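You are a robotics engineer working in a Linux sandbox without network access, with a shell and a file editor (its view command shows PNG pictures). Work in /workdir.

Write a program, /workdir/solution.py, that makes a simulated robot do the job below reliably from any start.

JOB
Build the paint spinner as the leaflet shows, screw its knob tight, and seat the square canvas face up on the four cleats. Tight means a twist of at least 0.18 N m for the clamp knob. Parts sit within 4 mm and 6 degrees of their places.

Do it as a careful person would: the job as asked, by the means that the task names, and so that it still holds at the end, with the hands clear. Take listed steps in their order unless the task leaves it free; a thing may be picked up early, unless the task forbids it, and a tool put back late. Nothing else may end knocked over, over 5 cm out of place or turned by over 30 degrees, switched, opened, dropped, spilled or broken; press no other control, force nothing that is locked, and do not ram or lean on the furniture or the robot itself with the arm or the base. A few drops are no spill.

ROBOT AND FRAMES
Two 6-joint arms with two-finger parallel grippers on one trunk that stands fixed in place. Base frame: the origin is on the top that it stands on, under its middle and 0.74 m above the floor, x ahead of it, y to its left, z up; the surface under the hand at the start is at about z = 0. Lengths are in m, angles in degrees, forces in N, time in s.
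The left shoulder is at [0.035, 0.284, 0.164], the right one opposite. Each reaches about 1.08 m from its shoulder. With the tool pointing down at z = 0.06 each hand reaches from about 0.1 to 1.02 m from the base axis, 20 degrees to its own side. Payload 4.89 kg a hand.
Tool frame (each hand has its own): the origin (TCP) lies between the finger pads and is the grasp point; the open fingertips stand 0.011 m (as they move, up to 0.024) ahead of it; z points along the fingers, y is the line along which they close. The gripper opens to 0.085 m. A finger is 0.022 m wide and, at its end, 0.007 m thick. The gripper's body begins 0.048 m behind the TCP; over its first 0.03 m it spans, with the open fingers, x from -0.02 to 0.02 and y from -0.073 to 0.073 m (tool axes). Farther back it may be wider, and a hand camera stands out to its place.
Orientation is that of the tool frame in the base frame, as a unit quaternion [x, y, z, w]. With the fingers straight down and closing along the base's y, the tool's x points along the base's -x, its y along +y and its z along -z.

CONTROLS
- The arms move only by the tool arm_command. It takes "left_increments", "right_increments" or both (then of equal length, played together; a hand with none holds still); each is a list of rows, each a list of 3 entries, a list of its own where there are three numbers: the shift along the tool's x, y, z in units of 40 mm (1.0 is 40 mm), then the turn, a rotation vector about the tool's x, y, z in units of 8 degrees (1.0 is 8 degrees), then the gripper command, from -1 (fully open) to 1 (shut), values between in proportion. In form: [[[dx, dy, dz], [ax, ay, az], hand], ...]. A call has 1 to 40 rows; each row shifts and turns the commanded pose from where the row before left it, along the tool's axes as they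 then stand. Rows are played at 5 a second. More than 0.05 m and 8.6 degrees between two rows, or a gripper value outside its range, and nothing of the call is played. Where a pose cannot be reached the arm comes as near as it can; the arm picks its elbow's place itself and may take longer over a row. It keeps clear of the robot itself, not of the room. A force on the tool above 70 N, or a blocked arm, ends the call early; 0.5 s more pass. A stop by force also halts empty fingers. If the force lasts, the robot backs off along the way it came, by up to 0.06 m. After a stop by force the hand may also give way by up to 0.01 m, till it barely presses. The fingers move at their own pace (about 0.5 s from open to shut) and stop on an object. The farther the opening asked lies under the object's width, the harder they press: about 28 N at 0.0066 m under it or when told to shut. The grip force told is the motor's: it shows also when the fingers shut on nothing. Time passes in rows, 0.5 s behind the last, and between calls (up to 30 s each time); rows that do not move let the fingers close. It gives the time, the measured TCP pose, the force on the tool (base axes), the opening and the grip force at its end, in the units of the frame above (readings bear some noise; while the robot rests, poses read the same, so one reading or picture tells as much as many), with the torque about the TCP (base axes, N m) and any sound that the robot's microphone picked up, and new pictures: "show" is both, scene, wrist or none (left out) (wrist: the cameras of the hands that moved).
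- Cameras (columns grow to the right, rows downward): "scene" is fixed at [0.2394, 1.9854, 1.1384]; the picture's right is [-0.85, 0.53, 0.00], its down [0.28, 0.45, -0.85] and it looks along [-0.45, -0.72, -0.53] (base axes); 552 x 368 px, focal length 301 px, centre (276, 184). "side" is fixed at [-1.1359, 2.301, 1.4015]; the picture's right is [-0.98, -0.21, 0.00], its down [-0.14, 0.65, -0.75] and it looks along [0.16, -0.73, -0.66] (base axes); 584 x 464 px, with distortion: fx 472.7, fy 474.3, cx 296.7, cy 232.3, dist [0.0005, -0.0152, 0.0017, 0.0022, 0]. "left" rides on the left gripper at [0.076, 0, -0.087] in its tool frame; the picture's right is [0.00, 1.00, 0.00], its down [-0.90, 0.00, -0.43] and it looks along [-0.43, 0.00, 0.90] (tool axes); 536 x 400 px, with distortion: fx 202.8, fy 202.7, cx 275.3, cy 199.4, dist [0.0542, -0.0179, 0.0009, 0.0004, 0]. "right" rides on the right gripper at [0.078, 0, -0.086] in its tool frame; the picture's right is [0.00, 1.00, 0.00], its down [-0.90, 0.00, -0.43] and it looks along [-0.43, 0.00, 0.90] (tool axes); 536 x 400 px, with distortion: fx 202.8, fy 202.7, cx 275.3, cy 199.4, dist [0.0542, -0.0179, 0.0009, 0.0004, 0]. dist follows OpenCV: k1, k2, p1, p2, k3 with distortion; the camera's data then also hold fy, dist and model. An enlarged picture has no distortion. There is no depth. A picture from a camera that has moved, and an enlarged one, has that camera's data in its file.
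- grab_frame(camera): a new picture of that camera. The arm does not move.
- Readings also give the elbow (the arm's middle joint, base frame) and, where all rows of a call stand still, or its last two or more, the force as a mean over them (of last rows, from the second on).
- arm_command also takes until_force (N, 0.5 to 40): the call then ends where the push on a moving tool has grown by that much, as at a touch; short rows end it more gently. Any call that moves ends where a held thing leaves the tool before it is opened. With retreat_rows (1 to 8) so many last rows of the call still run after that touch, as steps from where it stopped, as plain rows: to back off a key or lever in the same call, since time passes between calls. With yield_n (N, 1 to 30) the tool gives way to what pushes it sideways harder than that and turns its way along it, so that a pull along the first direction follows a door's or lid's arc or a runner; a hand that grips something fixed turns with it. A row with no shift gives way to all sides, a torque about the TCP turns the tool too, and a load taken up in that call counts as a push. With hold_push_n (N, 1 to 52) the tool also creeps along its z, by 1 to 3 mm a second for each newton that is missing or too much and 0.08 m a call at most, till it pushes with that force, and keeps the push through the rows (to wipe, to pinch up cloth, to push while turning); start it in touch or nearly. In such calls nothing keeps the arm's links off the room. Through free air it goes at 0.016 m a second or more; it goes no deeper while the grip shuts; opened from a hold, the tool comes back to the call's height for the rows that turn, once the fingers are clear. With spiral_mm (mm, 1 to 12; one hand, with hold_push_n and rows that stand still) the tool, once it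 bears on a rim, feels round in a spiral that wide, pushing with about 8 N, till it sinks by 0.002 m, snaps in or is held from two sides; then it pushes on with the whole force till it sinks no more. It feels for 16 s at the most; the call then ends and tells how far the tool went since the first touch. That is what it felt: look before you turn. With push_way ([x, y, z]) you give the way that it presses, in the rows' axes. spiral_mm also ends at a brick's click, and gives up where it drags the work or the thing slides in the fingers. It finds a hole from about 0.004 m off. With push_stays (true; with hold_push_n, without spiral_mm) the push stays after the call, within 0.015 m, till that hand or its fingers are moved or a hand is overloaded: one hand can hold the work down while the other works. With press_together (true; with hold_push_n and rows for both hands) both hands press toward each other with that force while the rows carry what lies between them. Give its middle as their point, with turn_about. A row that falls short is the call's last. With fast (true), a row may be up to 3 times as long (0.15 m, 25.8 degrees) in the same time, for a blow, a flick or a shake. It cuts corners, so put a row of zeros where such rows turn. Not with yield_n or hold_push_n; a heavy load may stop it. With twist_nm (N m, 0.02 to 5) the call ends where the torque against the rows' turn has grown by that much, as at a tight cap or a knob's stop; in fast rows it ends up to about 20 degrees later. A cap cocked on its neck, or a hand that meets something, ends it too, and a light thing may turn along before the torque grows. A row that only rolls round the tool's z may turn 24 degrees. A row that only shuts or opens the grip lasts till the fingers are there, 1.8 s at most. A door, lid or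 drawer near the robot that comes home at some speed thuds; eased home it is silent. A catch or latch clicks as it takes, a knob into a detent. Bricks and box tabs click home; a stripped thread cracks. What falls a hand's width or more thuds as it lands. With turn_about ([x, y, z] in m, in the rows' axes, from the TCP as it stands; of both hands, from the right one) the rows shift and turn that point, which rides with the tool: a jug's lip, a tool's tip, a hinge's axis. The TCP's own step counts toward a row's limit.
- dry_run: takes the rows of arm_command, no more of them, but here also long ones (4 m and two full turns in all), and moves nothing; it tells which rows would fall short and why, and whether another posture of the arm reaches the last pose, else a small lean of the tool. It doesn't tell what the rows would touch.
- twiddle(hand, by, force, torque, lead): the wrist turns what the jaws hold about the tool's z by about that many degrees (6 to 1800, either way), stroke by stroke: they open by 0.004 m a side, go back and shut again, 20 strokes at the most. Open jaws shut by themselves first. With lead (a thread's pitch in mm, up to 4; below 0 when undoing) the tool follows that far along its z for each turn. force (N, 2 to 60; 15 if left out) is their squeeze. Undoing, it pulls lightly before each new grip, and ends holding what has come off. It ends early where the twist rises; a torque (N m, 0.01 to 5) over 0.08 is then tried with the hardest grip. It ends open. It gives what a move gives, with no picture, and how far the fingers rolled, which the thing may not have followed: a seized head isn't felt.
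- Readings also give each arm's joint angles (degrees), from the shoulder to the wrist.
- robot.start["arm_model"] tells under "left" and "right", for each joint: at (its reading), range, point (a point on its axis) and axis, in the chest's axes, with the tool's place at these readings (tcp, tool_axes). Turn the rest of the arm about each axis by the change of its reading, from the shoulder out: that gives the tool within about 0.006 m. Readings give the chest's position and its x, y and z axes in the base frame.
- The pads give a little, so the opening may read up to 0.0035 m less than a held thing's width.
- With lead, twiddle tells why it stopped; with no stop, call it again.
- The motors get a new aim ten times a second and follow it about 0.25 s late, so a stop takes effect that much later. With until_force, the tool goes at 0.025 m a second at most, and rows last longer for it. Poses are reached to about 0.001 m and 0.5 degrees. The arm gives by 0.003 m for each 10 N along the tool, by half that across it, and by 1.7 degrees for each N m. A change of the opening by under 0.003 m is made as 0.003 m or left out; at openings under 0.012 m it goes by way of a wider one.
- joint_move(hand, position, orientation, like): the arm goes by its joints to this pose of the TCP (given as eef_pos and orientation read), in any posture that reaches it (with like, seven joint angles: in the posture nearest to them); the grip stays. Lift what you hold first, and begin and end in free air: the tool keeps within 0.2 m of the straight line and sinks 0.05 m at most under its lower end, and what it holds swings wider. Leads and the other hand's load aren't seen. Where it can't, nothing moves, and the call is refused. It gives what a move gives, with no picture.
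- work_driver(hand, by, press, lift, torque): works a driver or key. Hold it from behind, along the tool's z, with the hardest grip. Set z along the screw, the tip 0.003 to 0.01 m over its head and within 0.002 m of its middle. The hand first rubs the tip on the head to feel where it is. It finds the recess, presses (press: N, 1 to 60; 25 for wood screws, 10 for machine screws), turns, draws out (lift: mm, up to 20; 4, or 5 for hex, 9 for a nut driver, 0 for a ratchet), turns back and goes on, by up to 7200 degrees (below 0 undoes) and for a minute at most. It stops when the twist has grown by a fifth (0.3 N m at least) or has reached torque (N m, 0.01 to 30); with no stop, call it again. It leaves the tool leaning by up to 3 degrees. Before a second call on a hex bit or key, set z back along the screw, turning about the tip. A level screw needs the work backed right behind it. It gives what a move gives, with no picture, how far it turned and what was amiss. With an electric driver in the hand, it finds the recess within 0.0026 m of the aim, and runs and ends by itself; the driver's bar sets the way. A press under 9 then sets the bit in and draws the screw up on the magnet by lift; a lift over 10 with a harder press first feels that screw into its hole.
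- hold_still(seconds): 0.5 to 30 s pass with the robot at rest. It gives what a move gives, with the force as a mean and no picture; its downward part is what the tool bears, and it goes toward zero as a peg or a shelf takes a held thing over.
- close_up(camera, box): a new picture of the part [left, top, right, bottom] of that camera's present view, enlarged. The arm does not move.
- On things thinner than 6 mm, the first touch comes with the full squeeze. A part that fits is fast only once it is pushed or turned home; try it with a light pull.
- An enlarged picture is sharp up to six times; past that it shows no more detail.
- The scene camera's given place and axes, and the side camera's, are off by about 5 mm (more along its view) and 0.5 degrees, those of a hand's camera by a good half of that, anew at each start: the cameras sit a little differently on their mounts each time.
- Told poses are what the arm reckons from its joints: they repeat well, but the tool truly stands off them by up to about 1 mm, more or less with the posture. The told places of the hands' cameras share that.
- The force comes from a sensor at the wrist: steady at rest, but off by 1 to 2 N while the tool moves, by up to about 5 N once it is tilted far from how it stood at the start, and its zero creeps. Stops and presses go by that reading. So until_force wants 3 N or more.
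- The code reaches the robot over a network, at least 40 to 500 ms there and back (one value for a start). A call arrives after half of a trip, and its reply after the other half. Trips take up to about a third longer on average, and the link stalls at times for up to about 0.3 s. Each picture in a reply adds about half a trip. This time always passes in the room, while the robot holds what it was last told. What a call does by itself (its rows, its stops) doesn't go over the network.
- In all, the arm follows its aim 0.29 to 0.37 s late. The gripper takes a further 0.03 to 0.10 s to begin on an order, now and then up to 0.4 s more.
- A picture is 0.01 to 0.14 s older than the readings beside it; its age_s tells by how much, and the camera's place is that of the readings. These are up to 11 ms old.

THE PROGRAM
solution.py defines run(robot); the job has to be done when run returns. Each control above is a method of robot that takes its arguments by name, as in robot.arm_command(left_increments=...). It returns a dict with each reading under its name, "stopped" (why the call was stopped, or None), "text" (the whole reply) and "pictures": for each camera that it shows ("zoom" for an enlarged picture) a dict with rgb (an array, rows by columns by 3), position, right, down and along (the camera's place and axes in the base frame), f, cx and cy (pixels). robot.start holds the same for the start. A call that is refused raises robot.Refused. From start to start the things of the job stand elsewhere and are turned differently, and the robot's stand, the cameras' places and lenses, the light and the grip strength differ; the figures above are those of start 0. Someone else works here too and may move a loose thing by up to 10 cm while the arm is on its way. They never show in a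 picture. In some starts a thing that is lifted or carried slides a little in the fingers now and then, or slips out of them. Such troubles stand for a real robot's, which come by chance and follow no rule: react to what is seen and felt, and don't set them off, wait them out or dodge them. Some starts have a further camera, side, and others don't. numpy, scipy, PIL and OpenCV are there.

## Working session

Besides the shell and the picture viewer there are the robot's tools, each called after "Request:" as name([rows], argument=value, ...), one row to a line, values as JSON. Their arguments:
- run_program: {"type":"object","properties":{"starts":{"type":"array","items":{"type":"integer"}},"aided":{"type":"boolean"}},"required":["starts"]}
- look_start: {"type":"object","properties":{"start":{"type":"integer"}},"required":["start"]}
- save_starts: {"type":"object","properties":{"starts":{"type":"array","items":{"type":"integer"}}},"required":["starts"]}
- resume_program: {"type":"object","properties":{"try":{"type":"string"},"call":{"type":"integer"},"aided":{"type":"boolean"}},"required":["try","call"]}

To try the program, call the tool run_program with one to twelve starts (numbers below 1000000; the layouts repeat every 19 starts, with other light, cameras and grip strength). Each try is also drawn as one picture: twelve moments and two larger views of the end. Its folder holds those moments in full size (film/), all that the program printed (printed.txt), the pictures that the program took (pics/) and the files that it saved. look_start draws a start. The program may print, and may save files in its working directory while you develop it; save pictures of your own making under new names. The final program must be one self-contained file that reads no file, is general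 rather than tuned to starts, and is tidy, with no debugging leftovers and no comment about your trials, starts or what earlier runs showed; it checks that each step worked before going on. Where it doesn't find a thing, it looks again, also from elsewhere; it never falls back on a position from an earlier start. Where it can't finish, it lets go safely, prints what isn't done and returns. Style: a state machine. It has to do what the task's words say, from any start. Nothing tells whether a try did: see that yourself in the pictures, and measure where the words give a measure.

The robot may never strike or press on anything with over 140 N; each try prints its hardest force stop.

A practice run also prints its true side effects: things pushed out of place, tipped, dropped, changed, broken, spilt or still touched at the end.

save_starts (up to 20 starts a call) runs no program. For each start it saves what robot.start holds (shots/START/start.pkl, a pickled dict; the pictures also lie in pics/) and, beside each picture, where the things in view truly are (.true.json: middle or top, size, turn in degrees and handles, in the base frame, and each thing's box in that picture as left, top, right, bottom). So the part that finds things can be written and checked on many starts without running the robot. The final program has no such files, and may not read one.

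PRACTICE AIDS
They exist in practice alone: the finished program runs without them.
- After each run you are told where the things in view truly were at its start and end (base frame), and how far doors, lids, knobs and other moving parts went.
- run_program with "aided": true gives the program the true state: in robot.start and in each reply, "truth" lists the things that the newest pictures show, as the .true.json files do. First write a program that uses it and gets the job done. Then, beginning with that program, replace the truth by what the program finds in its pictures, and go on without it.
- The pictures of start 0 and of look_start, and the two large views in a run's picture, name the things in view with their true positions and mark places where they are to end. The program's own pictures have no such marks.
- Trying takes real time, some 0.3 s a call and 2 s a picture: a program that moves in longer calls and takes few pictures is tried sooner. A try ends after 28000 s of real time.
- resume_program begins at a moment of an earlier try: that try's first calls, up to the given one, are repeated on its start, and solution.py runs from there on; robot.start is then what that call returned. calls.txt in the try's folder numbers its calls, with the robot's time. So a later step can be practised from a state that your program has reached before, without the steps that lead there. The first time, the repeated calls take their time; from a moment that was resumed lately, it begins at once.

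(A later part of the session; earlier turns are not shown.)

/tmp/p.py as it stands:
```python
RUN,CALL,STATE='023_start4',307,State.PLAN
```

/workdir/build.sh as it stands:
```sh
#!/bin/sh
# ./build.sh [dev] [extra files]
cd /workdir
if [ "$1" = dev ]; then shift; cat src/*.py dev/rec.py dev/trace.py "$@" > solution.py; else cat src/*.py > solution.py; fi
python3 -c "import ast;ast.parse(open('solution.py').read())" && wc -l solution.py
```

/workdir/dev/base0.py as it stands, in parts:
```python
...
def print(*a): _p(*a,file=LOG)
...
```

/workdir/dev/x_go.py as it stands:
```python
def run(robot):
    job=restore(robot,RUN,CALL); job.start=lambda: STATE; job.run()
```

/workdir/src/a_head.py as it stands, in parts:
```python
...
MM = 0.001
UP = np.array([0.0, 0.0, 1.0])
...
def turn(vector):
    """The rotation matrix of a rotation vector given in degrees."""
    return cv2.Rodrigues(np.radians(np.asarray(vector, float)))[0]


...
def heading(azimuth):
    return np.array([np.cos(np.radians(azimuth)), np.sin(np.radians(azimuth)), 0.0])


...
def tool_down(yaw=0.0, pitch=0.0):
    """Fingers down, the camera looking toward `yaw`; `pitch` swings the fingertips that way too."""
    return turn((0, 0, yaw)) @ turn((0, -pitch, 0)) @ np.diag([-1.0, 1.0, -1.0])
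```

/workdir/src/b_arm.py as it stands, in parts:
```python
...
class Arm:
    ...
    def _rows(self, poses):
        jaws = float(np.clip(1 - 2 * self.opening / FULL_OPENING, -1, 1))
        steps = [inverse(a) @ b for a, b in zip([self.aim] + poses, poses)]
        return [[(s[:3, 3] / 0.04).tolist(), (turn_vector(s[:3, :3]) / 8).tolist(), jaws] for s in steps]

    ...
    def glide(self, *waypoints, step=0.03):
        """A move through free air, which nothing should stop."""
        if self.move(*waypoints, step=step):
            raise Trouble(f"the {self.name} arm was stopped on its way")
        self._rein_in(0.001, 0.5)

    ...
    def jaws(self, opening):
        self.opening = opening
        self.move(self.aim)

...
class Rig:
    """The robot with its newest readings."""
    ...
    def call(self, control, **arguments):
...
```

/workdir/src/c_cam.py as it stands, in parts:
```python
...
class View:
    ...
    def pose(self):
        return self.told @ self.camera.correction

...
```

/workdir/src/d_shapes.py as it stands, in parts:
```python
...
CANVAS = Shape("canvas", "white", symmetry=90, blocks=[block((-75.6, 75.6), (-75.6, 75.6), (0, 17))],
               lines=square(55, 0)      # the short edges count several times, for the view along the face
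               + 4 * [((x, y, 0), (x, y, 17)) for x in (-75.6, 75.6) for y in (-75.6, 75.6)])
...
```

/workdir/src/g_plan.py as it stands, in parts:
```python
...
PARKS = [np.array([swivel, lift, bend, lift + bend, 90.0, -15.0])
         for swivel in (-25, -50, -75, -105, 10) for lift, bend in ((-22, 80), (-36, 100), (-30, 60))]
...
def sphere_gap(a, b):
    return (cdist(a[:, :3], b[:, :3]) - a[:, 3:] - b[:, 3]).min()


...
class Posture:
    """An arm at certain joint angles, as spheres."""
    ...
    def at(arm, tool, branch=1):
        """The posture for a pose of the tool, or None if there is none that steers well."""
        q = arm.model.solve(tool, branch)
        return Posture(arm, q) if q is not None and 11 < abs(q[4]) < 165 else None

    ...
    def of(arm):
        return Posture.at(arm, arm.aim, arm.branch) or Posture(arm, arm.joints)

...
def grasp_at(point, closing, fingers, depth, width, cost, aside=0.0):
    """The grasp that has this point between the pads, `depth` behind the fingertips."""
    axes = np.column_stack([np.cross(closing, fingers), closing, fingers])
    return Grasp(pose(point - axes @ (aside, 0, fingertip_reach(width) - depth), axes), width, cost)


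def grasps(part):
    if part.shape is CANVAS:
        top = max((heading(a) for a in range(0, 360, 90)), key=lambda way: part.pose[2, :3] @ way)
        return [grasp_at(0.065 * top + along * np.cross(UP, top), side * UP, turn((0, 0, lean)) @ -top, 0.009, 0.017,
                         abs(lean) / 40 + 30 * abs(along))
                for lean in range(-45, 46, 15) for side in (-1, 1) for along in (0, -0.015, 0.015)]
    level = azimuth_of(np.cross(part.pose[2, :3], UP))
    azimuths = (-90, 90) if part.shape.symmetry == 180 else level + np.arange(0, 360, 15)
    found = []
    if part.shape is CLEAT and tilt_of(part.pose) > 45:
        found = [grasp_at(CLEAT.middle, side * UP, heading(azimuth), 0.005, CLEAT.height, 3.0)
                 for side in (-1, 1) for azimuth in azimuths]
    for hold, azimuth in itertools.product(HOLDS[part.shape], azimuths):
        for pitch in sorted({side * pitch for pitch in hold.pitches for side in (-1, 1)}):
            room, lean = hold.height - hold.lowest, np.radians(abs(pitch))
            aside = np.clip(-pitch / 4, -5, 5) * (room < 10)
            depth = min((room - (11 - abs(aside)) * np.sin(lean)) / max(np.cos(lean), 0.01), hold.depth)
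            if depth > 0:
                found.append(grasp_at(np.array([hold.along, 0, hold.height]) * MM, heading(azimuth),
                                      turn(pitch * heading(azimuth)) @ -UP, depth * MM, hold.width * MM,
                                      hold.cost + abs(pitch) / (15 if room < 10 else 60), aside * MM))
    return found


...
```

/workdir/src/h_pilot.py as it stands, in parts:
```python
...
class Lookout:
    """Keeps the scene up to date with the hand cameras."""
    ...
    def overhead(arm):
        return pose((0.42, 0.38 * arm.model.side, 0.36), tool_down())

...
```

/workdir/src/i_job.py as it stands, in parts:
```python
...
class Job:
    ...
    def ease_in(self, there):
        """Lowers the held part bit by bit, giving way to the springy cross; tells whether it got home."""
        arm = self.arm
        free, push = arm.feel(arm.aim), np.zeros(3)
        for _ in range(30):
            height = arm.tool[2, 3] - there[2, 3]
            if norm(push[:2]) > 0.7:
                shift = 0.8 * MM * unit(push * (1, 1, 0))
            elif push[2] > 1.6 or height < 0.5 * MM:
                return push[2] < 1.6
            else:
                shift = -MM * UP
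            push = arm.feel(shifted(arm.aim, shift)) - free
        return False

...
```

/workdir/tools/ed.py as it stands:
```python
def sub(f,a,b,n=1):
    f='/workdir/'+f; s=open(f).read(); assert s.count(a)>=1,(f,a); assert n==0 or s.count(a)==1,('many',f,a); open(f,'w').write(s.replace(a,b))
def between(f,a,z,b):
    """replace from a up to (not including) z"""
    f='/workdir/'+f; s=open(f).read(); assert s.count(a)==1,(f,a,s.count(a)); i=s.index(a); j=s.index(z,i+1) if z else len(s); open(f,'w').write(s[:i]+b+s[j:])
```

View /tmp/m.png

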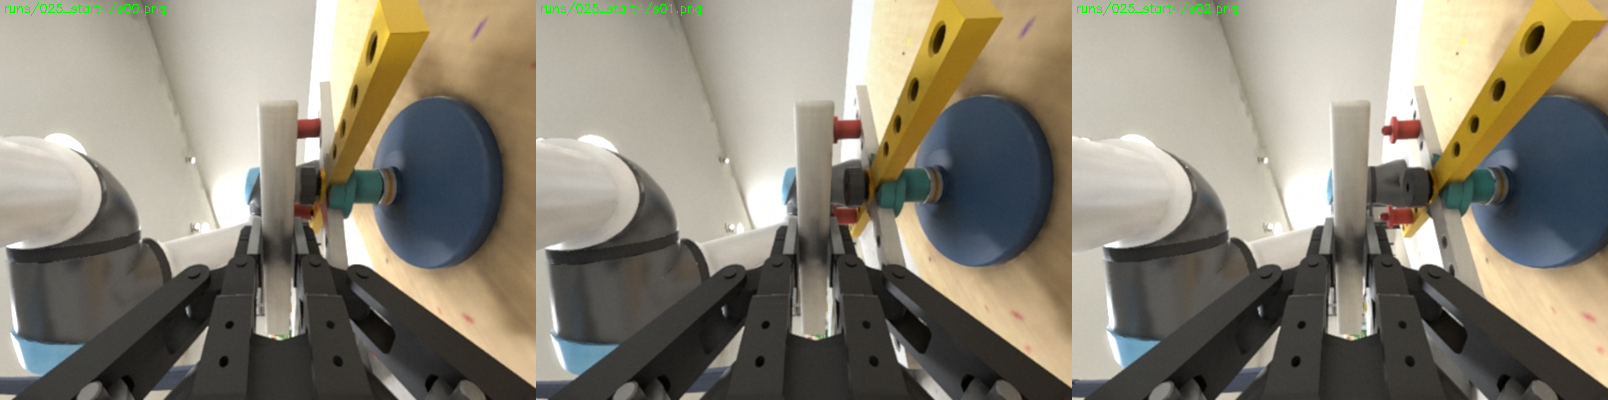

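```bash
cd /workdir; cat > /tmp/e.py <<'EOF'
from ed import *
sub('src/g_plan.py','''        return [grasp_at(0.065 * top + along * np.cross(UP, top), side * UP, turn((0, 0, lean)) @ -top, 0.009, 0.017,
                         abs(lean) / 40 + 30 * abs(along))''','''        return [grasp_at(CANVAS.middle + 0.065 * top + along * np.cross(UP, top), side * UP,
                         turn((0, 0, lean)) @ -top, 0.009, 0.017, abs(lean) / 40 + 30 * abs(along))''')
sub('src/i_job.py','''push[2] > 1.6 or height < 0.5 * MM:
                return push[2] < 1.6''','''push[2] > 1.2 or height < 0.5 * MM:
                return push[2] < 1.2''')
EOF
PYTHONPATH=tools python3 /tmp/e.py; ./build.sh dev dev/resume.py /tmp/p.py dev/x_go.py
```

```text
1985 solution.py
```

Request:
resume_program(try="023_start4", call=307, aided=true)

```text
start 4: the program ran to its end; ended at 876 s after 32 calls; force stops 0; side effects: none; picture: runs/026_start4/film.png
truly, at the start (base frame, m): spinner foot middle [0.32, 0.065, 0.037], turned -90.0 degrees; thrust bearing middle [0.238, 0.192, 0.014], turned -71.0 degrees; spinner hub middle [0.204, 0.37, 0.039], turned -35.0 degrees; lower arm middle [0.346, 0.432, 0.015], turned 75.0 degrees; upper arm middle [0.445, 0.376, 0.015], turned -86.0 degrees; brass washer middle [0.245, -0.115, 0.019], turned -90.0 degrees; canvas cleat middle [0.461, 0.167, 0.033], turned -105.0 degrees; canvas cleat middle [0.402, -0.254, 0.033], turned 4.0 degrees; canvas cleat middle [0.494, -0.184, 0.033], turned -19.0 degrees; canvas cleat middle [0.375, -0.308, 0.033], turned 175.0 degrees; square canvas middle [0.44, -0.185, 0.085], turned -90.0 degrees; clamp knob middle [0.206, 0.042, 0.017], turned -63.0 degrees; mailer leaflet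 middle [0.624, 0.585, 0.133], turned -90.0 degrees; spinner leaflet middle [0.63, 0.065, 0.133], turned -90.0 degrees; spinner board middle [0.355, 0.065, 0.017], turned -90.0 degrees
truly, at the end (base frame, m): spinner foot middle [0.32, 0.065, 0.037], turned -90.0 degrees; thrust bearing middle [0.32, 0.065, 0.038], turned -35.0 degrees; spinner hub middle [0.32, 0.065, 0.073], turned 149.0 degrees; lower arm middle [0.32, 0.064, 0.081], turned 60.0 degrees; upper arm middle [0.32, 0.065, 0.081], turned -30.0 degrees; brass washer middle [0.321, 0.064, 0.089], turned -132.0 degrees; canvas cleat middle [0.354, 0.124, 0.1], turned 98.0 degrees; canvas cleat middle [0.286, 0.004, 0.1], turned -28.0 degrees; canvas cleat middle [0.381, 0.03, 0.1], turned -102.0 degrees; canvas cleat middle [0.261, 0.099, 0.1], turned -27.0 degrees; square canvas middle [0.321, 0.065, 0.122], turned -165.0 degrees; clamp knob middle [0.32, 0.065, 0.099], turned -147.0 degrees; spinner board middle [0.355, 0.065, 0.017], turned -90.0 degrees; spinner leaflet middle [0.63, 0.065, 0.133], turned -90.0 degrees
The spinner is built, its knob is tight and the canvas is seated.
```

```bash
cd /workdir; cat runs/026*/log.txt | cut -c1-200 | head -40; python3 dev/show.py 26_4:gauge,is_seated 2x700
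```

```text
  #1 hold_st right {'seconds': 0.5} [0.3649, -0.4131, 0.5241] F [0.8, -0.7, -0.5] w 0.0372  
PLAN canvas #308 t802 cpu1
    plan left  cost 0.3+8.0 lean 0/90 w 17 [ 47.  32.  75. 107.  91. -42.] [ 52.  61.  50.  21. 112. -90.]
APPROACH canvas #308 t802 cpu1
    inspect v0 sh 0.87 True canvas [ 439.4 -184.1   84.5] t90 y-90 | err [-0.6  0.9 -0.5] t90 y-90.0 
GRASP canvas #311 t807 cpu1
  #313 arm_com left {'until_force': 5} [0.4399, -0.1849, 0.1641] F [-0.4, -0.4, 0.1] w 0.0365  
  #315 arm_com left {'until_force': 12} [0.4404, -0.1846, 0.2142] F [-0.6, 0.3, -1.9] w 0.0167  
CARRY canvas #315 t816 cpu1
INSERT canvas #317 t826 cpu1
    locate v1 sh 0.64  hub [321.   65.3  72.7] t0 y61 | err [ 1.   0.3 -0.3] t0 y149.0 
    gauge v2 sh 0.66  canvas [319.8  63.3 162.6] t0 y-164 | err [-0.2  0.3 -1.4] t0 y-164.0 d [-0.9  1.1 -0.5] r [ 0.1 -0.7 -0.4] w 16.7
      feel [342.4 -10.8 136.3] [-3.28  0.66 -3.28]
      feel [342.4 -10.8 136.3] [-3.26  0.68 -3.26]
      feel [342.4 -10.8 135. ] [-3.32  0.77 -3.15]
      feel [342.6 -11.2 133.7] [-3.59  0.9  -2.98]
      feel [342.5 -11.  132.7] [-3.41  1.19 -2.76]
      feel [342.5 -11.2 131.4] [-3.4   0.77 -2.88]
      feel [342.3 -11.1 130.2] [-3.34  0.59 -3.12]
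      feel [342.3 -11.1 130.1] [-3.34  0.62 -3.19]
      feel [342.5 -11.1 128.8] [-3.12  0.43 -3.17]
      feel [342.7 -11.2 127.8] [-3.21  0.86 -3.63]
      feel [342.7 -11.2 126.6] [-3.28  0.58 -3.36]
      feel [342.8 -11.2 125.3] [-3.36  0.51 -3.42]
CHECK canvas #337 t865 cpu2
    locate v3 sh 0.81  hub [320.5  64.9  72.7] t0 y61 | err [ 0.5 -0.1 -0.3] t0 y149.0 
    is_seated v3 sh 0.71 True canvas [320.9  65.3 121.2] t0 y105 | err [-0.1  0.3 -0.8] t0 y-165.0 
FINISH  #338 t865 cpu2
```

View /tmp/m.png

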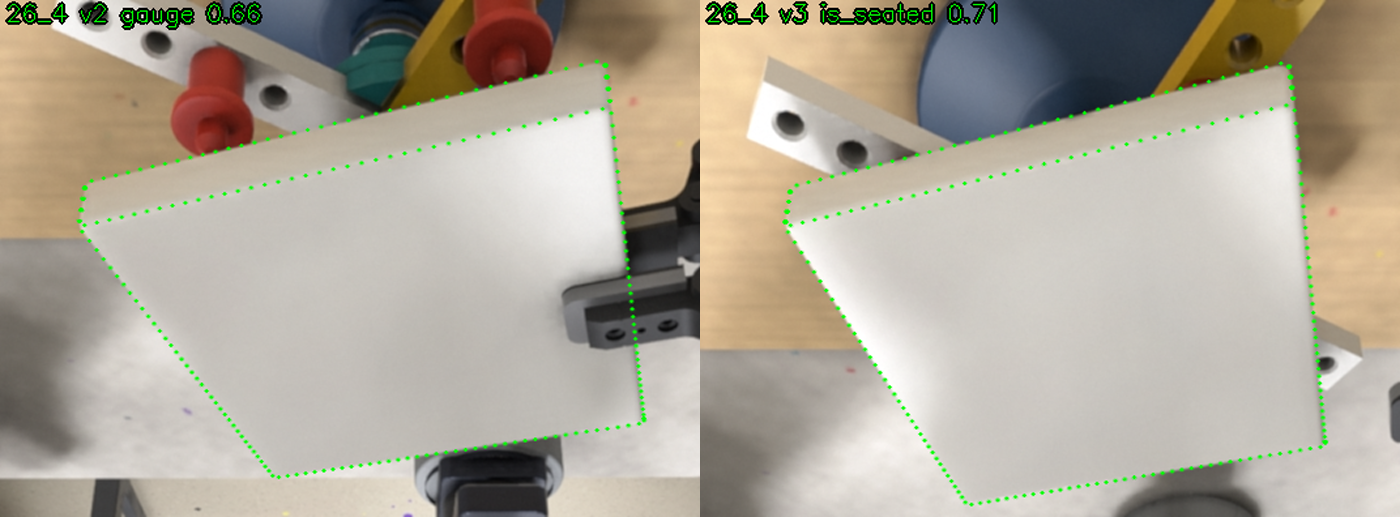

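```bash
cd /workdir; sed -i 's/75\.6/75.3/g' src/d_shapes.py; ./build.sh dev
```

```text
1961 solution.py
```

Request:
run_program(starts=[0,1,2,3,5,7,8,9], aided=true)

```text
start 0: the program ran to its end; ended at 935 s after 389 calls; force stops 0; side effects: none; picture: runs/027_start0/film.png
truly, at the start (base frame, m): spinner foot middle [0.404, -0.049, 0.037], turned 136.0 degrees; spinner hub middle [0.239, 0.3, 0.039], turned 38.0 degrees; lower arm middle [0.484, 0.207, 0.015], turned -96.0 degrees; upper arm middle [0.405, 0.23, 0.015], turned -90.0 degrees; canvas cleat middle [0.491, -0.198, 0.033], turned 113.0 degrees; square canvas middle [0.44, -0.285, 0.085], turned -90.0 degrees; spinner leaflet middle [0.63, -0.035, 0.133], turned -90.0 degrees; mailer leaflet middle [0.624, 0.485, 0.133], turned -90.0 degrees; spinner board middle [0.355, -0.035, 0.017], turned -90.0 degrees
truly, at the end (base frame, m): spinner foot middle [0.404, -0.049, 0.037], turned 136.0 degrees; spinner hub middle [0.404, -0.049, 0.073], turned 62.0 degrees; lower arm middle [0.404, -0.05, 0.081], turned -117.0 degrees; upper arm middle [0.404, -0.05, 0.081], turned -28.0 degrees; canvas cleat middle [0.372, -0.111, 0.1], turned 113.0 degrees; square canvas middle [0.403, -0.049, 0.122], turned 17.0 degrees
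INSERT: the cleat did not go onto its seat
The spinner is built, its knob is tight and the canvas is seated.

start 1: the program ran to its end; ended at 439 s after 222 calls; force stops 0; side effects: none; picture: runs/027_start1/film.png
truly, at the start (base frame, m): spinner foot middle [0.379, -0.049, 0.037], turned 92.0 degrees; thrust bearing middle [0.308, -0.15, 0.014], turned 74.0 degrees; spinner hub middle [0.207, -0.002, 0.039], turned -85.0 degrees; lower arm middle [0.344, 0.205, 0.015], turned 91.0 degrees; upper arm middle [0.429, 0.235, 0.015], turned -105.0 degrees; brass washer middle [0.245, -0.215, 0.019], turned -90.0 degrees; canvas cleat middle [0.401, -0.191, 0.033], turned 167.0 degrees; canvas cleat middle [0.318, -0.419, 0.033], turned -146.0 degrees; canvas cleat middle [0.457, -0.387, 0.033], turned 89.0 degrees; canvas cleat middle [0.403, -0.261, 0.033], turned 82.0 degrees; square canvas middle [0.44, -0.285, 0.085], turned -90.0 degrees; clamp knob middle [0.098, -0.03, 0.008], turned -107.0 degrees; spinner leaflet middle [0.633, -0.065, 0.133], turned -90.0 degrees; spinner board middle [0.355, -0.035, 0.017], turned -90.0 degrees
truly, at the end (base frame, m): spinner foot middle [0.379, -0.049, 0.037], turned 92.0 degrees; thrust bearing middle [0.379, -0.049, 0.038], turned 63.0 degrees; spinner hub middle [0.379, -0.049, 0.073], turned 50.0 degrees; lower arm middle [0.378, -0.049, 0.081], turned 50.0 degrees; upper arm middle [0.378, -0.049, 0.081], turned -40.0 degrees; brass washer middle [0.378, -0.049, 0.089], turned -43.0 degrees; canvas cleat middle [0.401, -0.191, 0.033], turned 167.0 degrees; canvas cleat middle [0.318, -0.419, 0.033], turned -146.0 degrees; canvas cleat middle [0.457, -0.387, 0.033], turned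 89.0 degrees; canvas cleat middle [0.403, -0.261, 0.033], turned 82.0 degrees; square canvas middle [0.44, -0.285, 0.085], turned -90.0 degrees; clamp knob middle [0.379, -0.049, 0.106], turned 174.0 degrees; spinner board middle [0.355, -0.035, 0.017], turned -90.0 degrees; spinner leaflet middle [0.633, -0.065, 0.133], turned -90.0 degrees
TIGHTEN: the other hand finds no way to the cross
TIGHTEN: the other hand finds no way to the cross
TIGHTEN: the other hand finds no way to the cross
TIGHTEN: the other hand finds no way to the cross
TIGHTEN: the other hand finds no way to the cross
TIGHTEN: the other hand finds no way to the cross
TIGHTEN: the other hand finds no way to the cross
TIGHTEN: the other hand finds no way to the cross
TIGHTEN: the other hand finds no way to the cross
TIGHTEN: the other hand finds no way to the cross
TIGHTEN: the other hand finds no way to the cross
Not done: knob, cleat, cleat, cleat, cleat, canvas

start 2: the program ran to its end; ended at 943 s after 371 calls; force stops 0; side effects: none; picture: runs/027_start2/film.png
truly, at the start (base frame, m): spinner foot middle [0.37, 0.057, 0.037], turned 77.0 degrees; thrust bearing middle [0.301, 0.206, 0.014], turned -159.0 degrees; spinner hub middle [0.2, 0.135, 0.039], turned -60.0 degrees; lower arm middle [0.321, 0.392, 0.015], turned -89.0 degrees; upper arm middle [0.417, 0.415, 0.015], turned -72.0 degrees; canvas cleat middle [0.325, -0.105, 0.034], turned -90.0 degrees; canvas cleat middle [0.5, -0.167, 0.033], turned 87.0 degrees; canvas cleat middle [0.424, -0.307, 0.033], turned -85.0 degrees; canvas cleat middle [0.399, -0.229, 0.033], turned 13.0 degrees; square canvas middle [0.44, -0.185, 0.085], turned -90.0 degrees; clamp knob middle [0.178, -0.237, 0.01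], turned 49.0 degrees; spinner leaflet middle [0.63, 0.065, 0.133], turned -90.0 degrees; spinner board middle [0.355, 0.065, 0.017], turned -90.0 degrees; mailer leaflet middle [0.624, 0.585, 0.133], turned -90.0 degrees
truly, at the end (base frame, m): spinner foot middle [0.37, 0.057, 0.037], turned 77.0 degrees; thrust bearing middle [0.37, 0.057, 0.038], turned -148.0 degrees; spinner hub middle [0.37, 0.057, 0.073], turned -47.0 degrees; lower arm middle [0.37, 0.057, 0.081], turned -136.0 degrees; upper arm middle [0.37, 0.057, 0.081], turned -46.0 degrees; canvas cleat middle [0.419, 0.105, 0.1], turned -74.0 degrees; canvas cleat middle [0.419, 0.007, 0.1], turned -7.0 degrees; canvas cleat middle [0.321, 0.008, 0.1], turned -35.0 degrees; square canvas middle [0.37, 0.056, 0.122], turned 179.0 degrees; clamp knob middle [0.37, 0.057, 0.099], turned 136.0 degrees; spinner board middle [0.355, 0.065, 0.017], turned -90.0 degrees; spinner leaflet middle [0.63, 0.065, 0.133], turned -90.0 degrees
APPROACH: there is no free way for the left arm
APPROACH: there is no free way for the left arm
APPROACH: there is no free way for the left arm
APPROACH: there is no free way for the left arm
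APPROACH: there is no free way for the left arm
The spinner is built, its knob is tight and the canvas is seated.

start 3: the program ran to its end; ended at 296 s after 138 calls; force stops 0; side effects: sp upper is still touched; picture: runs/027_start3/film.png
truly, at the start (base frame, m): spinner foot middle [0.358, 0.081, 0.037], turned 131.0 degrees; spinner hub middle [0.172, 0.28, 0.039], turned 143.0 degrees; lower arm middle [0.275, 0.314, 0.015], turned -85.0 degrees; upper arm middle [0.419, 0.318, 0.015], turned 93.0 degrees; canvas cleat middle [0.41, -0.118, 0.033], turned -117.0 degrees; canvas cleat middle [0.434, -0.222, 0.033], turned 54.0 degrees; square canvas middle [0.39, -0.235, 0.085], turned -90.0 degrees; spinner leaflet middle [0.585, -0.007, 0.133], turned -91.0 degrees; mailer leaflet middle [0.574, 0.535, 0.133], turned -90.0 degrees; spinner board middle [0.305, 0.015, 0.017], turned -90.0 degrees
truly, at the end (base frame, m): spinner foot middle [0.358, 0.081, 0.037], turned 131.0 degrees; thrust bearing middle [0.358, 0.081, 0.038], turned -122.0 degrees; spinner hub middle [0.358, 0.081, 0.073], turned 151.0 degrees; lower arm middle [0.358, 0.08, 0.081], turned -119.0 degrees; upper arm middle [0.418, 0.318, 0.055], turned 93.0 degrees; brass washer middle [0.195, -0.165, 0.019], turned -90.0 degrees; canvas cleat middle [0.41, -0.118, 0.033], turned -117.0 degrees; canvas cleat middle [0.329, -0.259, 0.033], turned 117.0 degrees; canvas cleat middle [0.434, -0.222, 0.033], turned 54.0 degrees; canvas cleat middle [0.306, -0.37, 0.033], turned -56.0 degrees; square canvas middle [0.39, -0.235, 0.085], turned -90.0 degrees; spinner board middle [0.305, 0.015, 0.017], turned -90.0 degrees; mailer leaflet middle [0.574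, 0.535, 0.133], turned -90.0 degrees; spinner leaflet middle [0.585, -0.007, 0.133], turned -91.0 degrees
CARRY: there is no free way for the left arm
CARRY: there is no free way for the left arm
CARRY: there is no free way for the left arm
CARRY: there is no free way for the left arm
CARRY: there is no free way for the left arm
CARRY: there is no free way for the left arm
CARRY: there is no free way for the left arm
CARRY: there is no free way for the left arm
CARRY: there is no free way for the left arm
CARRY: there is no free way for the left arm
CARRY: there is no free way for the left arm
Not done: upper arm, washer, knob, cleat, cleat, cleat, cleat, canvas

start 5: the program ran to its end; ended at 742 s after 241 calls; force stops 0; side effects: sp cleat1 is still touched; picture: runs/027_start5/film.png
truly, at the start (base frame, m): spinner foot middle [0.271, -0.031, 0.037], turned 163.0 degrees; spinner hub middle [0.073, 0.1, 0.03], turned 37.0 degrees; lower arm middle [0.295, 0.28, 0.015], turned -90.0 degrees; upper arm middle [0.355, 0.28, 0.015], turned -90.0 degrees; canvas cleat middle [0.403, 0.008, 0.033], turned 45.0 degrees; canvas cleat middle [0.465, -0.274, 0.033], turned -21.0 degrees; canvas cleat middle [0.312, -0.302, 0.021], turned 45.0 degrees; square canvas middle [0.39, -0.235, 0.085], turned -90.0 degrees; clamp knob middle [0.084, -0.063, 0.008], turned 151.0 degrees; spinner leaflet middle [0.58, 0.015, 0.133], turned -90.0 degrees; mailer leaflet middle [0.573, 0.535, 0.133], turned -90.0 degrees
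truly, at the end (base frame, m): spinner foot middle [0.271, -0.031, 0.037], turned 163.0 degrees; spinner hub middle [0.271, -0.03, 0.073], turned 34.0 degrees; lower arm middle [0.271, -0.031, 0.081], turned -145.0 degrees; upper arm middle [0.271, -0.031, 0.081], turned -55.0 degrees; brass washer middle [0.271, -0.031, 0.089], turned -53.0 degrees; canvas cleat middle [0.403, 0.008, 0.033], turned 45.0 degrees; canvas cleat middle [0.292, -0.394, 0.085], turned -141.0 degrees; canvas cleat middle [0.465, -0.274, 0.033], turned -21.0 degrees; square canvas middle [0.39, -0.235, 0.085], turned -90.0 degrees; clamp knob middle [0.271, -0.03, 0.099], turned 42.0 degrees; spinner board middle [0.305, 0.015, 0.017], turned -90.0 degrees
INSERT: the spinner is not where it was
CARRY: there is no free way for the left arm
CARRY: there is no free way for the left arm
CARRY: there is no free way for the left arm
CARRY: there is no free way for the left arm
CARRY: there is no free way for the left arm
CARRY: there is no free way for the left arm
CARRY: there is no free way for the left arm
CARRY: there is no free way for the left arm
CARRY: there is no free way for the left arm
CARRY: there is no free way for the left arm
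CARRY: there is no free way for the left arm
Not done: cleat, cleat, cleat, cleat, canvas

start 7: the program ran to its end; ended at 1017 s after 418 calls; force stops 0; side effects: none; picture: runs/027_start7/film.png
truly, at the start (base frame, m): spinner foot middle [0.27, 0.015, 0.037], turned -90.0 degrees; spinner hub middle [0.156, 0.205, 0.039], turned -168.0 degrees; lower arm middle [0.295, 0.28, 0.015], turned -90.0 degrees; upper arm middle [0.38, 0.264, 0.015], turned 101.0 degrees; brass washer middle [0.195, -0.165, 0.019], turned -90.0 degrees; canvas cleat middle [0.398, 0.038, 0.033], turned 103.0 degrees; canvas cleat middle [0.294, -0.375, 0.033], turned -101.0 degrees; canvas cleat middle [0.465, -0.29, 0.033], turned -68.0 degrees; canvas cleat middle [0.321, -0.241, 0.033], turned -100.0 degrees; square canvas middle [0.39, -0.235, 0.085], turned -90.0 degrees; clamp knob middle [-0.01, -0.121, 0.008], turned 108.0 degrees; spinner leaflet middle [0.585, -0.008, 0.133], turned -90.0 degrees; mailer leaflet middle [0.574, 0.535, 0.133], turned -90.0 degrees; spinner board middle [0.305, 0.015, 0.017], turned -90.0 degrees
truly, at the end (base frame, m): spinner foot middle [0.27, 0.015, 0.037], turned -90.0 degrees; spinner hub middle [0.27, 0.015, 0.073], turned -127.0 degrees; lower arm middle [0.27, 0.014, 0.081], turned -126.0 degrees; upper arm middle [0.27, 0.015, 0.081], turned 143.0 degrees; canvas cleat middle [0.215, 0.056, 0.1], turned 10.0 degrees; canvas cleat middle [0.326, -0.026, 0.1], turned -58.0 degrees; canvas cleat middle [0.311, 0.07, 0.1], turned -104.0 degrees; square canvas middle [0.269, 0.014, 0.122], turned -172.0 degrees; spinner board middle [0.305, 0.015, 0.017], turned -90.0 degrees; spinner leaflet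 middle [0.585, -0.008, 0.133], turned -90.0 degrees
APPROACH: the bearing is not where it was
CARRY: the bearing slipped out of the fingers
INSERT: the cleat did not go onto its seat
APPROACH: there is no free way for the left arm
APPROACH: there is no free way for the left arm
The spinner is built, its knob is tight and the canvas is seated.

start 8: the program ran to its end; ended at 805 s after 336 calls; force stops 0; side effects: sp canvas is still touched; picture: runs/027_start8/film.png
truly, at the start (base frame, m): spinner foot middle [0.329, 0.129, 0.037], turned 126.0 degrees; spinner hub middle [0.193, 0.395, 0.039], turned 105.0 degrees; lower arm middle [0.321, 0.394, 0.015], turned -88.0 degrees; upper arm middle [0.405, 0.417, 0.015], turned -73.0 degrees; canvas cleat middle [0.476, 0.164, 0.033], turned 105.0 degrees; canvas cleat middle [0.375, -0.27, 0.033], turned -16.0 degrees; canvas cleat middle [0.415, -0.319, 0.033], turned 149.0 degrees; canvas cleat middle [0.361, -0.325, 0.033], turned 116.0 degrees; square canvas middle [0.44, -0.185, 0.085], turned -90.0 degrees; mailer leaflet middle [0.624, 0.585, 0.133], turned -90.0 degrees; spinner leaflet middle [0.63, 0.065, 0.133], turned -90.0 degrees; spinner board middle [0.355, 0.065, 0.017], turned -90.0 degrees
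truly, at the end (base frame, m): spinner foot middle [0.329, 0.129, 0.037], turned 126.0 degrees; thrust bearing middle [0.329, 0.129, 0.038], turned 114.0 degrees; spinner hub middle [0.329, 0.129, 0.073], turned 57.0 degrees; lower arm middle [0.329, 0.129, 0.081], turned -122.0 degrees; upper arm middle [0.329, 0.129, 0.081], turned -32.0 degrees; canvas cleat middle [0.293, 0.069, 0.1], turned -31.0 degrees; canvas cleat middle [0.389, 0.092, 0.1], turned 71.0 degrees; square canvas middle [0.329, 0.128, 0.164], turned -167.0 degrees; spinner board middle [0.355, 0.065, 0.017], turned -90.0 degrees; spinner leaflet middle [0.63, 0.065, 0.133], turned -90.0 degrees
INSERT: the right hand finds no place from which to watch
INSERT: the right hand finds no place from which to watch
INSERT: the right hand finds no place from which to watch
INSERT: the right hand finds no place from which to watch
INSERT: the right hand finds no place from which to watch
INSERT: the right hand finds no place from which to watch
INSERT: the right hand finds no place from which to watch
INSERT: the right hand finds no place from which to watch
INSERT: the right hand finds no place from which to watch
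INSERT: the right hand finds no place from which to watch
INSERT: the right hand finds no place from which to watch
Not done: canvas

start 9: the program ran to its end; ended at 580 s after 248 calls; force stops 0; side effects: none; picture: runs/027_start9/film.png
truly, at the start (base frame, m): spinner foot middle [0.402, 0.075, 0.037], turned -179.0 degrees; thrust bearing middle [0.174, 0.421, 0.014], turned -111.0 degrees; spinner hub middle [0.203, 0.095, 0.039], turned -47.0 degrees; lower arm middle [0.295, 0.33, 0.015], turned -90.0 degrees; upper arm middle [0.393, 0.343, 0.015], turned 107.0 degrees; brass washer middle [0.195, -0.115, 0.019], turned -90.0 degrees; canvas cleat middle [0.285, -0.033, 0.033], turned 169.0 degrees; canvas cleat middle [0.311, -0.34, 0.033], turned 146.0 degrees; canvas cleat middle [0.325, -0.219, 0.033], turned -151.0 degrees; canvas cleat middle [0.324, -0.292, 0.033], turned -167.0 degrees; square canvas middle [0.39, -0.185, 0.085], turned -90.0 degrees; clamp knob middle [0.106, 0.086, 0.008], turned 102.0 degrees; spinner leaflet middle [0.585, 0.057, 0.133], turned -90.0 degrees; spinner board middle [0.305, 0.065, 0.017], turned -90.0 degrees; mailer leaflet middle [0.574, 0.585, 0.133], turned -90.0 degrees
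truly, at the end (base frame, m): spinner foot middle [0.402, 0.075, 0.037], turned -179.0 degrees; thrust bearing middle [0.174, 0.421, 0.014], turned -111.0 degrees; spinner hub middle [0.203, 0.095, 0.039], turned -47.0 degrees; lower arm middle [0.295, 0.33, 0.015], turned -90.0 degrees; upper arm middle [0.393, 0.343, 0.015], turned 107.0 degrees; brass washer middle [0.195, -0.115, 0.019], turned -90.0 degrees; canvas cleat middle [0.285, -0.033, 0.033], turned 169.0 degrees; canvas cleat middle [0.311, -0.34, 0.033], turned 146.0 degrees; canvas cleat middle [0.325, -0.219, 0.033], turned -151.0 degrees; canvas cleat middle [0.324, -0.292, 0.033], turned -167.0 degrees; square canvas middle [0.39, -0.185, 0.085], turned -90.0 degrees; clamp knob middle [0.106, 0.086, 0.008], turned 102.0 degrees; mailer leaflet middle [0.574, 0.585, 0.133], turned -90.0 degrees
PLAN: there is no way to take hold of the bearing
PLAN: there is no way to take hold of the bearing
PLAN: there is no way to take hold of the bearing
PLAN: there is no way to take hold of the bearing
PLAN: there is no way to take hold of the bearing
PLAN: there is no way to take hold of the bearing
PLAN: there is no way to take hold of the bearing
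PLAN: there is no way to take hold of the bearing
PLAN: there is no way to take hold of the bearing
PLAN: there is no way to take hold of the bearing
PLAN: there is no way to take hold of the bearing
Not done: bearing, hub, lower arm, upper arm, washer, knob, cleat, cleat, cleat, cleat, canvas
```

```bash
cd /workdir; for s in 0 7; do echo == $s; grep -B16 "TROUBLE insert" runs/027_start$s/log.txt | cut -c1-170; done; echo == 5; grep -B14 -A8 "TROUBLE insert" runs/027_start5/log.txt | cut -c1-200; echo == 7; sed -n 1,32p runs/027_start7/log.txt | cut -c1-260
```

```text
== 0
    inspect v58 sh 0.84 True cleat [ 379.4 -428.9   33.3] t0 y0 | err [-1.6  0.1  0.3] t0 y124.0 
GRASP cleat #224 t601 cpu32
  #226 arm_com right {'until_force': 5} [0.379, -0.4291, 0.0588] F [0.8, 0.1, 0.8] w 0.0449  
  #228 arm_com right {'until_force': 12} [0.3791, -0.4291, 0.1113] F [0.4, 0.3, 0.2] w 0.0269  
CARRY cleat #228 t611 cpu32
    gauge v59 sh 0.88  cleat [ 378.5 -429.2   86. ] t1 y0 | err [-2.5 -0.2  1. ] t0 y124.0 d [ 0.9 -0.5 -0.4] r [-0.4  0.2  0. ] w 26.9
INSERT cleat #230 t617 cpu32
    locate v60 sh 0.71  hub [403.7 -49.7  72.8] t0 y65 | err [-0.3 -0.7 -0.2] t0 y65.0 
    gauge v61 sh 0.89  cleat [341.1 -21.2 134.1] t0 y81 | err [-0.9 -2.2  1.1] t1 y-154.0 d [-0.2  0.2 -0.1] r [ 0.1 -0.1  0. ] w 26.9
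    hole v62 sh 0.81 [340.7 -20.8  78. ] moved [-0.4 -0. ] out [-0.91  0.42]
      feel [340.7 -20.3 139.1] [ 0.14  0.09 -0.41]
      feel [340.3 -20.  138. ] [ 0.02 -0.2  -0.36]
      feel [340.2 -20.1 137.1] [ 0.4  -0.62  0.17]
      feel [340.7 -21.5 137. ] [ 0.25 -0.08  0.43]
      feel [340.7 -21.4 135.7] [0.21 0.26 0.58]
      feel [340.8 -21.5 134.9] [-0.37 -0.07  0.95]
TROUBLE insert the cleat did not go onto its seat
== 7
APPROACH cleat #217 t620 cpu54
    inspect v64 sh 0.85 True cleat [ 321.5 -240.6   33.2] t0 y-0 | err [0.5 0.4 0.2] t0 y-100.0 
GRASP cleat #222 t638 cpu54
  #226 arm_com left {'until_force': 5} [0.3195, -0.2399, 0.0598] F [0.4, -1.0, -0.3] w 0.0448  
  #228 arm_com left {'until_force': 12} [0.3194, -0.2394, 0.1114] F [0.6, 0.3, -0.9] w 0.0264  
CARRY cleat #228 t650 cpu54
    gauge v65 sh 0.86  cleat [ 321.3 -239.8   84.5] t1 y-0 | err [ 0.3  0.2 -0.5] t1 y-100.0 d [0.5 0.5 0.1] r [-0.5  0.5  0.1] w 26.4
INSERT cleat #230 t656 cpu54
    locate v66 sh 0.78  hub [272.   15.3  72.8] t0 y53 | err [ 2.   0.3 -0.2] t0 y-128.0 
    gauge v67 sh 0.84  cleat [311.2  68.2 135.1] t0 y-7 | err [1.2 0.2 0.1] t1 y-107.0 d [-0.4 -0.1 -0.2] r [ 0.1  0.1 -0. ] w 26.4
    hole v68 sh 0.76 [312.8  70.3  78. ] moved [-0.4 -0.4] out [0.6 0.8]
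      feel [310.3  72.2 140.4] [ 0.62  0.11 -0.89]
      feel [310.3  72.5 139.5] [ 0.87  0.15 -0.19]
      feel [310.5  72.3 138.6] [ 0.17  0.4  -0.08]
      feel [310.4  72.4 137.5] [-0.1   0.27  0.23]
      feel [309.3  72.2 137.4] [-0.02 -0.12  0.48]
TROUBLE insert the cleat did not go onto its seat
== 5
CHECK hub #85 t214 cpu23
    locate v29 sh 0.72  foot [270.7 -30.3  37. ] t0 y40 | err [-0.3  0.7  0. ] t0 y163.0 
    is_seated v29 sh 0.77 True hub [270.9 -30.7  72.3] t0 y39 | err [-0.1  0.3 -0.7] t0 y38.0 
PLAN lower arm #86 t214 cpu23
    plan right  cost 0.5+0.0 lean 0/0 w 22 [ 59.  38.  86. 124.  90. -31.] [ 44.  -3. 132. 129.  90.   4.]
APPROACH lower arm #86 t214 cpu24
    inspect v30 sh 0.65 True lower arm [294.9 281.4  15. ] t0 y90 | err [-0.1  1.4  0. ] t0 y-90.0 
GRASP lower arm #90 t230 cpu24
  #93 arm_com right {'until_force': 5} [0.2947, 0.2379, 0.0339] F [0.2, 0.3, 0.1] w 0.0408  
  #95 arm_com right {'until_force': 12} [0.2948, 0.2384, 0.0745] F [0.1, 0.0, -1.4] w 0.0219  
CARRY lower arm #95 t241 cpu24
    gauge v31 sh 0.78  lower arm [295.3 280.6  56. ] t0 y90 | err [ 0.3 -0.4  1. ] t0 y-90.0 d [ 1.4 -0.2 -0.5] r [-0.  -0.1  0.3] w 21.9
INSERT lower arm #97 t246 cpu24
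    locate v32 sh 0.21 EXC hub None 
TROUBLE insert the spinner is not where it was
RECOVER lower arm #98 t246 cpu24
  #99 hold_st right {'seconds': 1.0} [0.2363, -0.0566, 0.1685] F [0.2, 0.8, -0.4] w 0.0219  
SURVEY lower arm #99 t249 cpu24
     [('lower arm', ([462, -379, 342], 0)), ('upper arm', ([353, 281, 15], 0)), ('washer', ([196, -165, 19], 0)), ('knob', ([86, -63, 8], 0)), ('cleat', ([293, -394, 33], 0)), ('cleat', ([465, -274, 3
CARRY lower arm #118 t291 cpu30
    gauge v41 sh 0.75  lower arm [ 462.  -379.2  341.8] t0 y0 | err [ 0.  -0.2  0.8] t0 y-180.0 d [-0.1  0.  -0.1] r [-0.   0.   0.2] w 21.9
INSERT lower arm #120 t302 cpu30
    locate v42 sh 0.64  hub [270.8 -31.   72.8] t0 y34 | err [-0.2  0.  -0.2] t0 y38.0 
== 7
START bearing #0 t0 cpu1
SURVEY bearing #2 t4 cpu1
    calibrate v13 sh 1.00  foot [271.3  14.9  37. ] t0 y0 | err [ 1.3 -0.1 -0. ] t0 y-90.0 
    calibrate v19 sh 0.99  foot [270.4  13.5  37. ] t0 y0 | err [ 0.4 -1.5  0. ] t0 y-90.0 
     [('bearing', ([118, 294, 5], 0)), ('hub', ([157, 204, 39], 0)), ('lower arm', ([296, 280, 15], 0)), ('upper arm', ([381, 263, 15], 0)), ('washer', ([195, -166, 19], 0)), ('knob', ([-9, -122, 8], 0)), ('cleat', ([399, 38, 33], 0)), ('cleat', ([321, -242, 3
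PLAN bearing #47 t96 cpu23
    plan right  cost 5.8+1.7 lean 30/30 w 31 [ 64.  39.  93. 133.  60. -87.] [ 54.  14. 141. 183. 101.  20.]
APPROACH bearing #47 t96 cpu27
    inspect v21 sh 0.74 False bearing [124.  294.8   8.3] t16 y180 | err [ 0.  -0.2 -0.7] t17 y-46.0 
TROUBLE approach the bearing is not where it was
RECOVER bearing #52 t128 cpu27
PLAN bearing #52 t128 cpu27
    plan right  cost 3.2+1.0 lean 14/19 w 31 [ 73.  37.  95. 146.  87. -62.] [ 52.  11. 135. 165.  98.  21.]
APPROACH bearing #52 t128 cpu28
    inspect v22 sh 0.75 True bearing [125.3 294.3   9.2] t16 y180 | err [ 1.3 -0.7  0.2] t17 y-46.0 
GRASP bearing #55 t134 cpu28
  #57 arm_com right {'until_force': 5} [0.1204, 0.2925, 0.0312] F [-0.7, -0.7, 0.3] w 0.0492  
  #59 arm_com right {'until_force': 12} [0.12, 0.2828, 0.0704] F [-0.5, 0.3, -0.3] w 0.032  
CARRY bearing #59 t143 cpu28
    gauge v23 sh 0.83  bearing [124.4 285.3  48.6] t16 y180 | err [ 0.4 -0.7 -0.4] t17 y-46.0 d [-0.8 -0.2  0.2] r [-0.1 -0.7  0. ] w 32.0
  #61 arm_com right {} [0.1603, 0.2405, 0.13] F [-1.1, 0.2, 0.9] w 0.0 stopped in row 7 (right hand): the held thing left the tool; the commanded pose is now the measured one 
TROUBLE carry the bearing slipped out of the fingers
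RECOVER bearing #61 t145 cpu28
  #62 hold_st right {'seconds': 1.0} [0.1602, 0.2405, 0.1301] F [-1.2, 0.1, 1.1] w 0.0  
PLAN bearing #62 t147 cpu28
SURVEY bearing #62 t147 cpu28
     [('bearing', ([100, 291, 5], 0)), ('hub', ([156, 204, 39], 0)), ('lower arm', ([295, 280, 15], 0)), ('upper arm', ([381, 263, 15], 0)), ('washer', ([196, -166, 19], 0)), ('knob', ([-10, -122, 8], 0)), ('cleat', ([321, -242, 33], 0)), ('cleat', ([294, -376
PLAN bearing #83 t193 cpu43
    plan right  cost 3.4+1.0 lean 19/20 w 31 [ 76.  36. 101. 157.  90.  -0.] [ 52.  11. 136. 165.  97.  19.]
APPROACH bearing #83 t193 cpu44
    inspect v32 sh 0.81 True bearing [100.6 289.2   5. ] t0 y-0 
GRASP bearing #87 t222 cpu45
```

```bash
cd /workdir; cat dev/x_dry.py; head -c 1800 runs/020_start6/log.txt; grep -n "^[A-Z]" runs/027_start9/log.txt | head -5
```

```text
def run(robot):
    rig=Rig(robot); rng=np.random.default_rng(1); out=[]
    for a in rig.arms: a.glide(Lookout.overhead(a),step=0.04)
    rig.left.glide(pose((0.38,0.12,0.25),tool_down()))
    for a in rig.arms: a.jaws(0.05)
    mast=Space([Thing(MAST,np.eye(4))]); t0=time.time()
    N=np.array(['base']*5+['sh']*5+['up']*11+['elb']*4+['fore']*11+['w1']*5+['w2']*4+['w3']*6+['tip','mid','palm']*2+['cam']*2+['blk'])
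    def gaps(p,o):
        s=p.spheres; D=cdist(s[:,:3],s[:,:3])-s[:,3:]-s[:,3]; d=D[34:,:21]; i,j=np.unravel_index(d.argmin(),d.shape); r=[(d.min(),'self',N[34+i],N[j])]
        m=Thing(MAST,np.eye(4)).distance(s[:,:3])-s[:,3]; r.append((m.min(),'mast',N[m.argmin()],'z%.2f'%s[m.argmin(),2]))
        b=o.spheres; d=cdist(s[:,:3],b[:,:3])-s[:,3:]-b[:,3]; i,j=np.unravel_index(d.argmin(),d.shape); r.append((d.min(),'other',N[i],N[j]))
        return min(r)
    cnt={}
    while len(out)<330:
        a=rig.arms[rng.integers(2)]; o=Posture.of(a.other)
        g=Posture.at(a,pose((rng.uniform(-0.02,0.4),rng.uniform(-0.4,0.4),rng.uniform(0.04,0.16)),turn(rng.uniform(0,50)*heading(rng.uniform(0,360)))@tool_down(rng.uniform(-150,150))))
        if not g: continue
        P=[Posture(a,q) for q in np.linspace(Posture.of(a).q,g.q,120)]; G=[gaps(p,o) for p in P]
        k=next((k for k,x in enumerate(G) if x[0]<-0.03),None)
        if k is None or cnt.get(G[k][1],0)>=110: continue
        cnt[G[k][1]]=cnt.get(G[k][1],0)+1
        k0=next(k for k,x in enumerate(G) if x[0]<0.055)
        I=sorted(set(np.linspace(1,k0,14).astype(int))|set(np.linspace(k0,k,26).astype(int)))
        r=rig.call('dry_run',**{a.name+'_increments':a._rows([P[i].tool for i in I])})
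        out.append((a.name,[G[i] for i in I],[P[i].q for i in I],r['text']))
    pickle.dump(out,open('dry.pkl','wb'))
1:START bearing #0 t0 cpu1
2:SURVEY bearing #2 t4 cpu1
6:PLAN bearing #47 t101 cpu17
7:TROUBLE plan there is no way to take hold of the bearing
8:RECOVER bearing #47 t101 cpu19
```

```bash
cd /workdir; cat > dev/x_dry2.py <<'EOF'
def run(robot):
    rig=Rig(robot); rng=np.random.default_rng(1); out=[]
    for a in rig.arms: a.glide(Lookout.overhead(a),step=0.04)
    for a in rig.arms:
        o=a.other
        o.glide(*[Posture(o,q).tool for q in np.linspace(o.joints,PARKS[3],14)]); a.glide(pose((0.36,0.0,0.25),tool_down()))
        for w in (0.03,0.05,0.08):
            a.jaws(w); n=0
            while n<30:
                c=o.model.base*(1,1,0)+0.07*heading(rng.uniform(-20,100)*a.model.side)+rng.uniform(0.03,0.25)*UP
                g=Posture.at(a,pose(c,turn(rng.uniform(0,45)*heading(rng.uniform(0,360)))@tool_down(rng.uniform(-150,150))))
                if not g: continue
                O=Posture.of(o); P=[Posture(a,q) for q in np.linspace(Posture.of(a).q,g.q,400)]; G=[sphere_gap(p.spheres,O.spheres) for p in P]
                k=next((k for k,x in enumerate(G) if x<-0.035),None)
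                if k is None: continue
                k0=next(k for k,x in enumerate(G) if x<0.035); n+=1
                I=sorted(set(np.linspace(1,k0,12).astype(int))|set(np.linspace(k0,k,28).astype(int)))
                r=rig.call('dry_run',**{a.name+'_increments':a._rows([P[i].tool for i in I])})
                out.append((a.name,w,o.joints,[P[i].q for i in I],r['text']))
        a.glide(Lookout.overhead(a)); o.glide(*[Posture(o,q).tool for q in np.linspace(o.joints,Posture.at(o,Lookout.overhead(o)).q,14)])
    pickle.dump(out,open('dry.pkl','wb'))
EOF
./build.sh dev dev/x_dry2.py
```

```text
1982 solution.py
```

Request:
run_program(starts=[9], aided=true)

```text
start 9: the program ran to its end; ended at 92 s after 196 calls; force stops 0; side effects: none; picture: runs/028_start9/film.png
truly, at the start (base frame, m): spinner foot middle [0.402, 0.075, 0.037], turned -179.0 degrees; thrust bearing middle [0.174, 0.421, 0.014], turned -111.0 degrees; spinner hub middle [0.203, 0.095, 0.039], turned -47.0 degrees; lower arm middle [0.295, 0.33, 0.015], turned -90.0 degrees; upper arm middle [0.393, 0.343, 0.015], turned 107.0 degrees; brass washer middle [0.195, -0.115, 0.019], turned -90.0 degrees; canvas cleat middle [0.285, -0.033, 0.033], turned 169.0 degrees; canvas cleat middle [0.311, -0.34, 0.033], turned 146.0 degrees; canvas cleat middle [0.325, -0.219, 0.033], turned -151.0 degrees; canvas cleat middle [0.324, -0.292, 0.033], turned -167.0 degrees; square canvas middle [0.39, -0.185, 0.085], turned -90.0 degrees; clamp knob middle [0.106, 0.086, 0.008], turned 102.0 degrees; spinner leaflet middle [0.585, 0.057, 0.133], turned -90.0 degrees; spinner board middle [0.305, 0.065, 0.017], turned -90.0 degrees; mailer leaflet middle [0.574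, 0.585, 0.133], turned -90.0 degrees
truly, at the end (base frame, m): spinner foot middle [0.402, 0.075, 0.037], turned -179.0 degrees; thrust bearing middle [0.174, 0.421, 0.014], turned -111.0 degrees; spinner hub middle [0.203, 0.095, 0.039], turned -47.0 degrees; lower arm middle [0.295, 0.33, 0.015], turned -90.0 degrees; upper arm middle [0.393, 0.343, 0.015], turned 107.0 degrees; brass washer middle [0.195, -0.115, 0.019], turned -90.0 degrees; canvas cleat middle [0.285, -0.033, 0.033], turned 169.0 degrees; canvas cleat middle [0.311, -0.34, 0.033], turned 146.0 degrees; canvas cleat middle [0.325, -0.219, 0.033], turned -151.0 degrees; canvas cleat middle [0.324, -0.292, 0.033], turned -167.0 degrees; square canvas middle [0.39, -0.185, 0.085], turned -90.0 degrees; clamp knob middle [0.106, 0.086, 0.008], turned 102.0 degrees; mailer leaflet middle [0.574, 0.585, 0.133], turned -90.0 degrees
```

```bash
cd /workdir; python3 -c "
import pickle
D=pickle.load(open('runs/028_start9/dry.pkl','rb')); print(len(D))
for d in D[:3]: print(d[-1][:600]); print()
"
```

```text
180
left hand would fall short: row 21, 23, 24, 26, 28, 29, 31, 33, 34, 36, 38, 39 (row 21: the arm would meet the other arm; short by 0.004 m and 0.0 degrees; no clear posture reaches the last pose from here)

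left hand would fall short: row 28, 30, 32, 33, 35, 36, 38, 39 (row 28: the arm would meet the other arm; short by 0.004 m and 1.0 degrees; no clear posture reaches the last pose from here)

left hand would fall short: row 26, 33, 39 (row 26: the arm would meet the other arm; short by 0.004 m and 0.0 degrees; no clear posture reaches the last pose from here)
```

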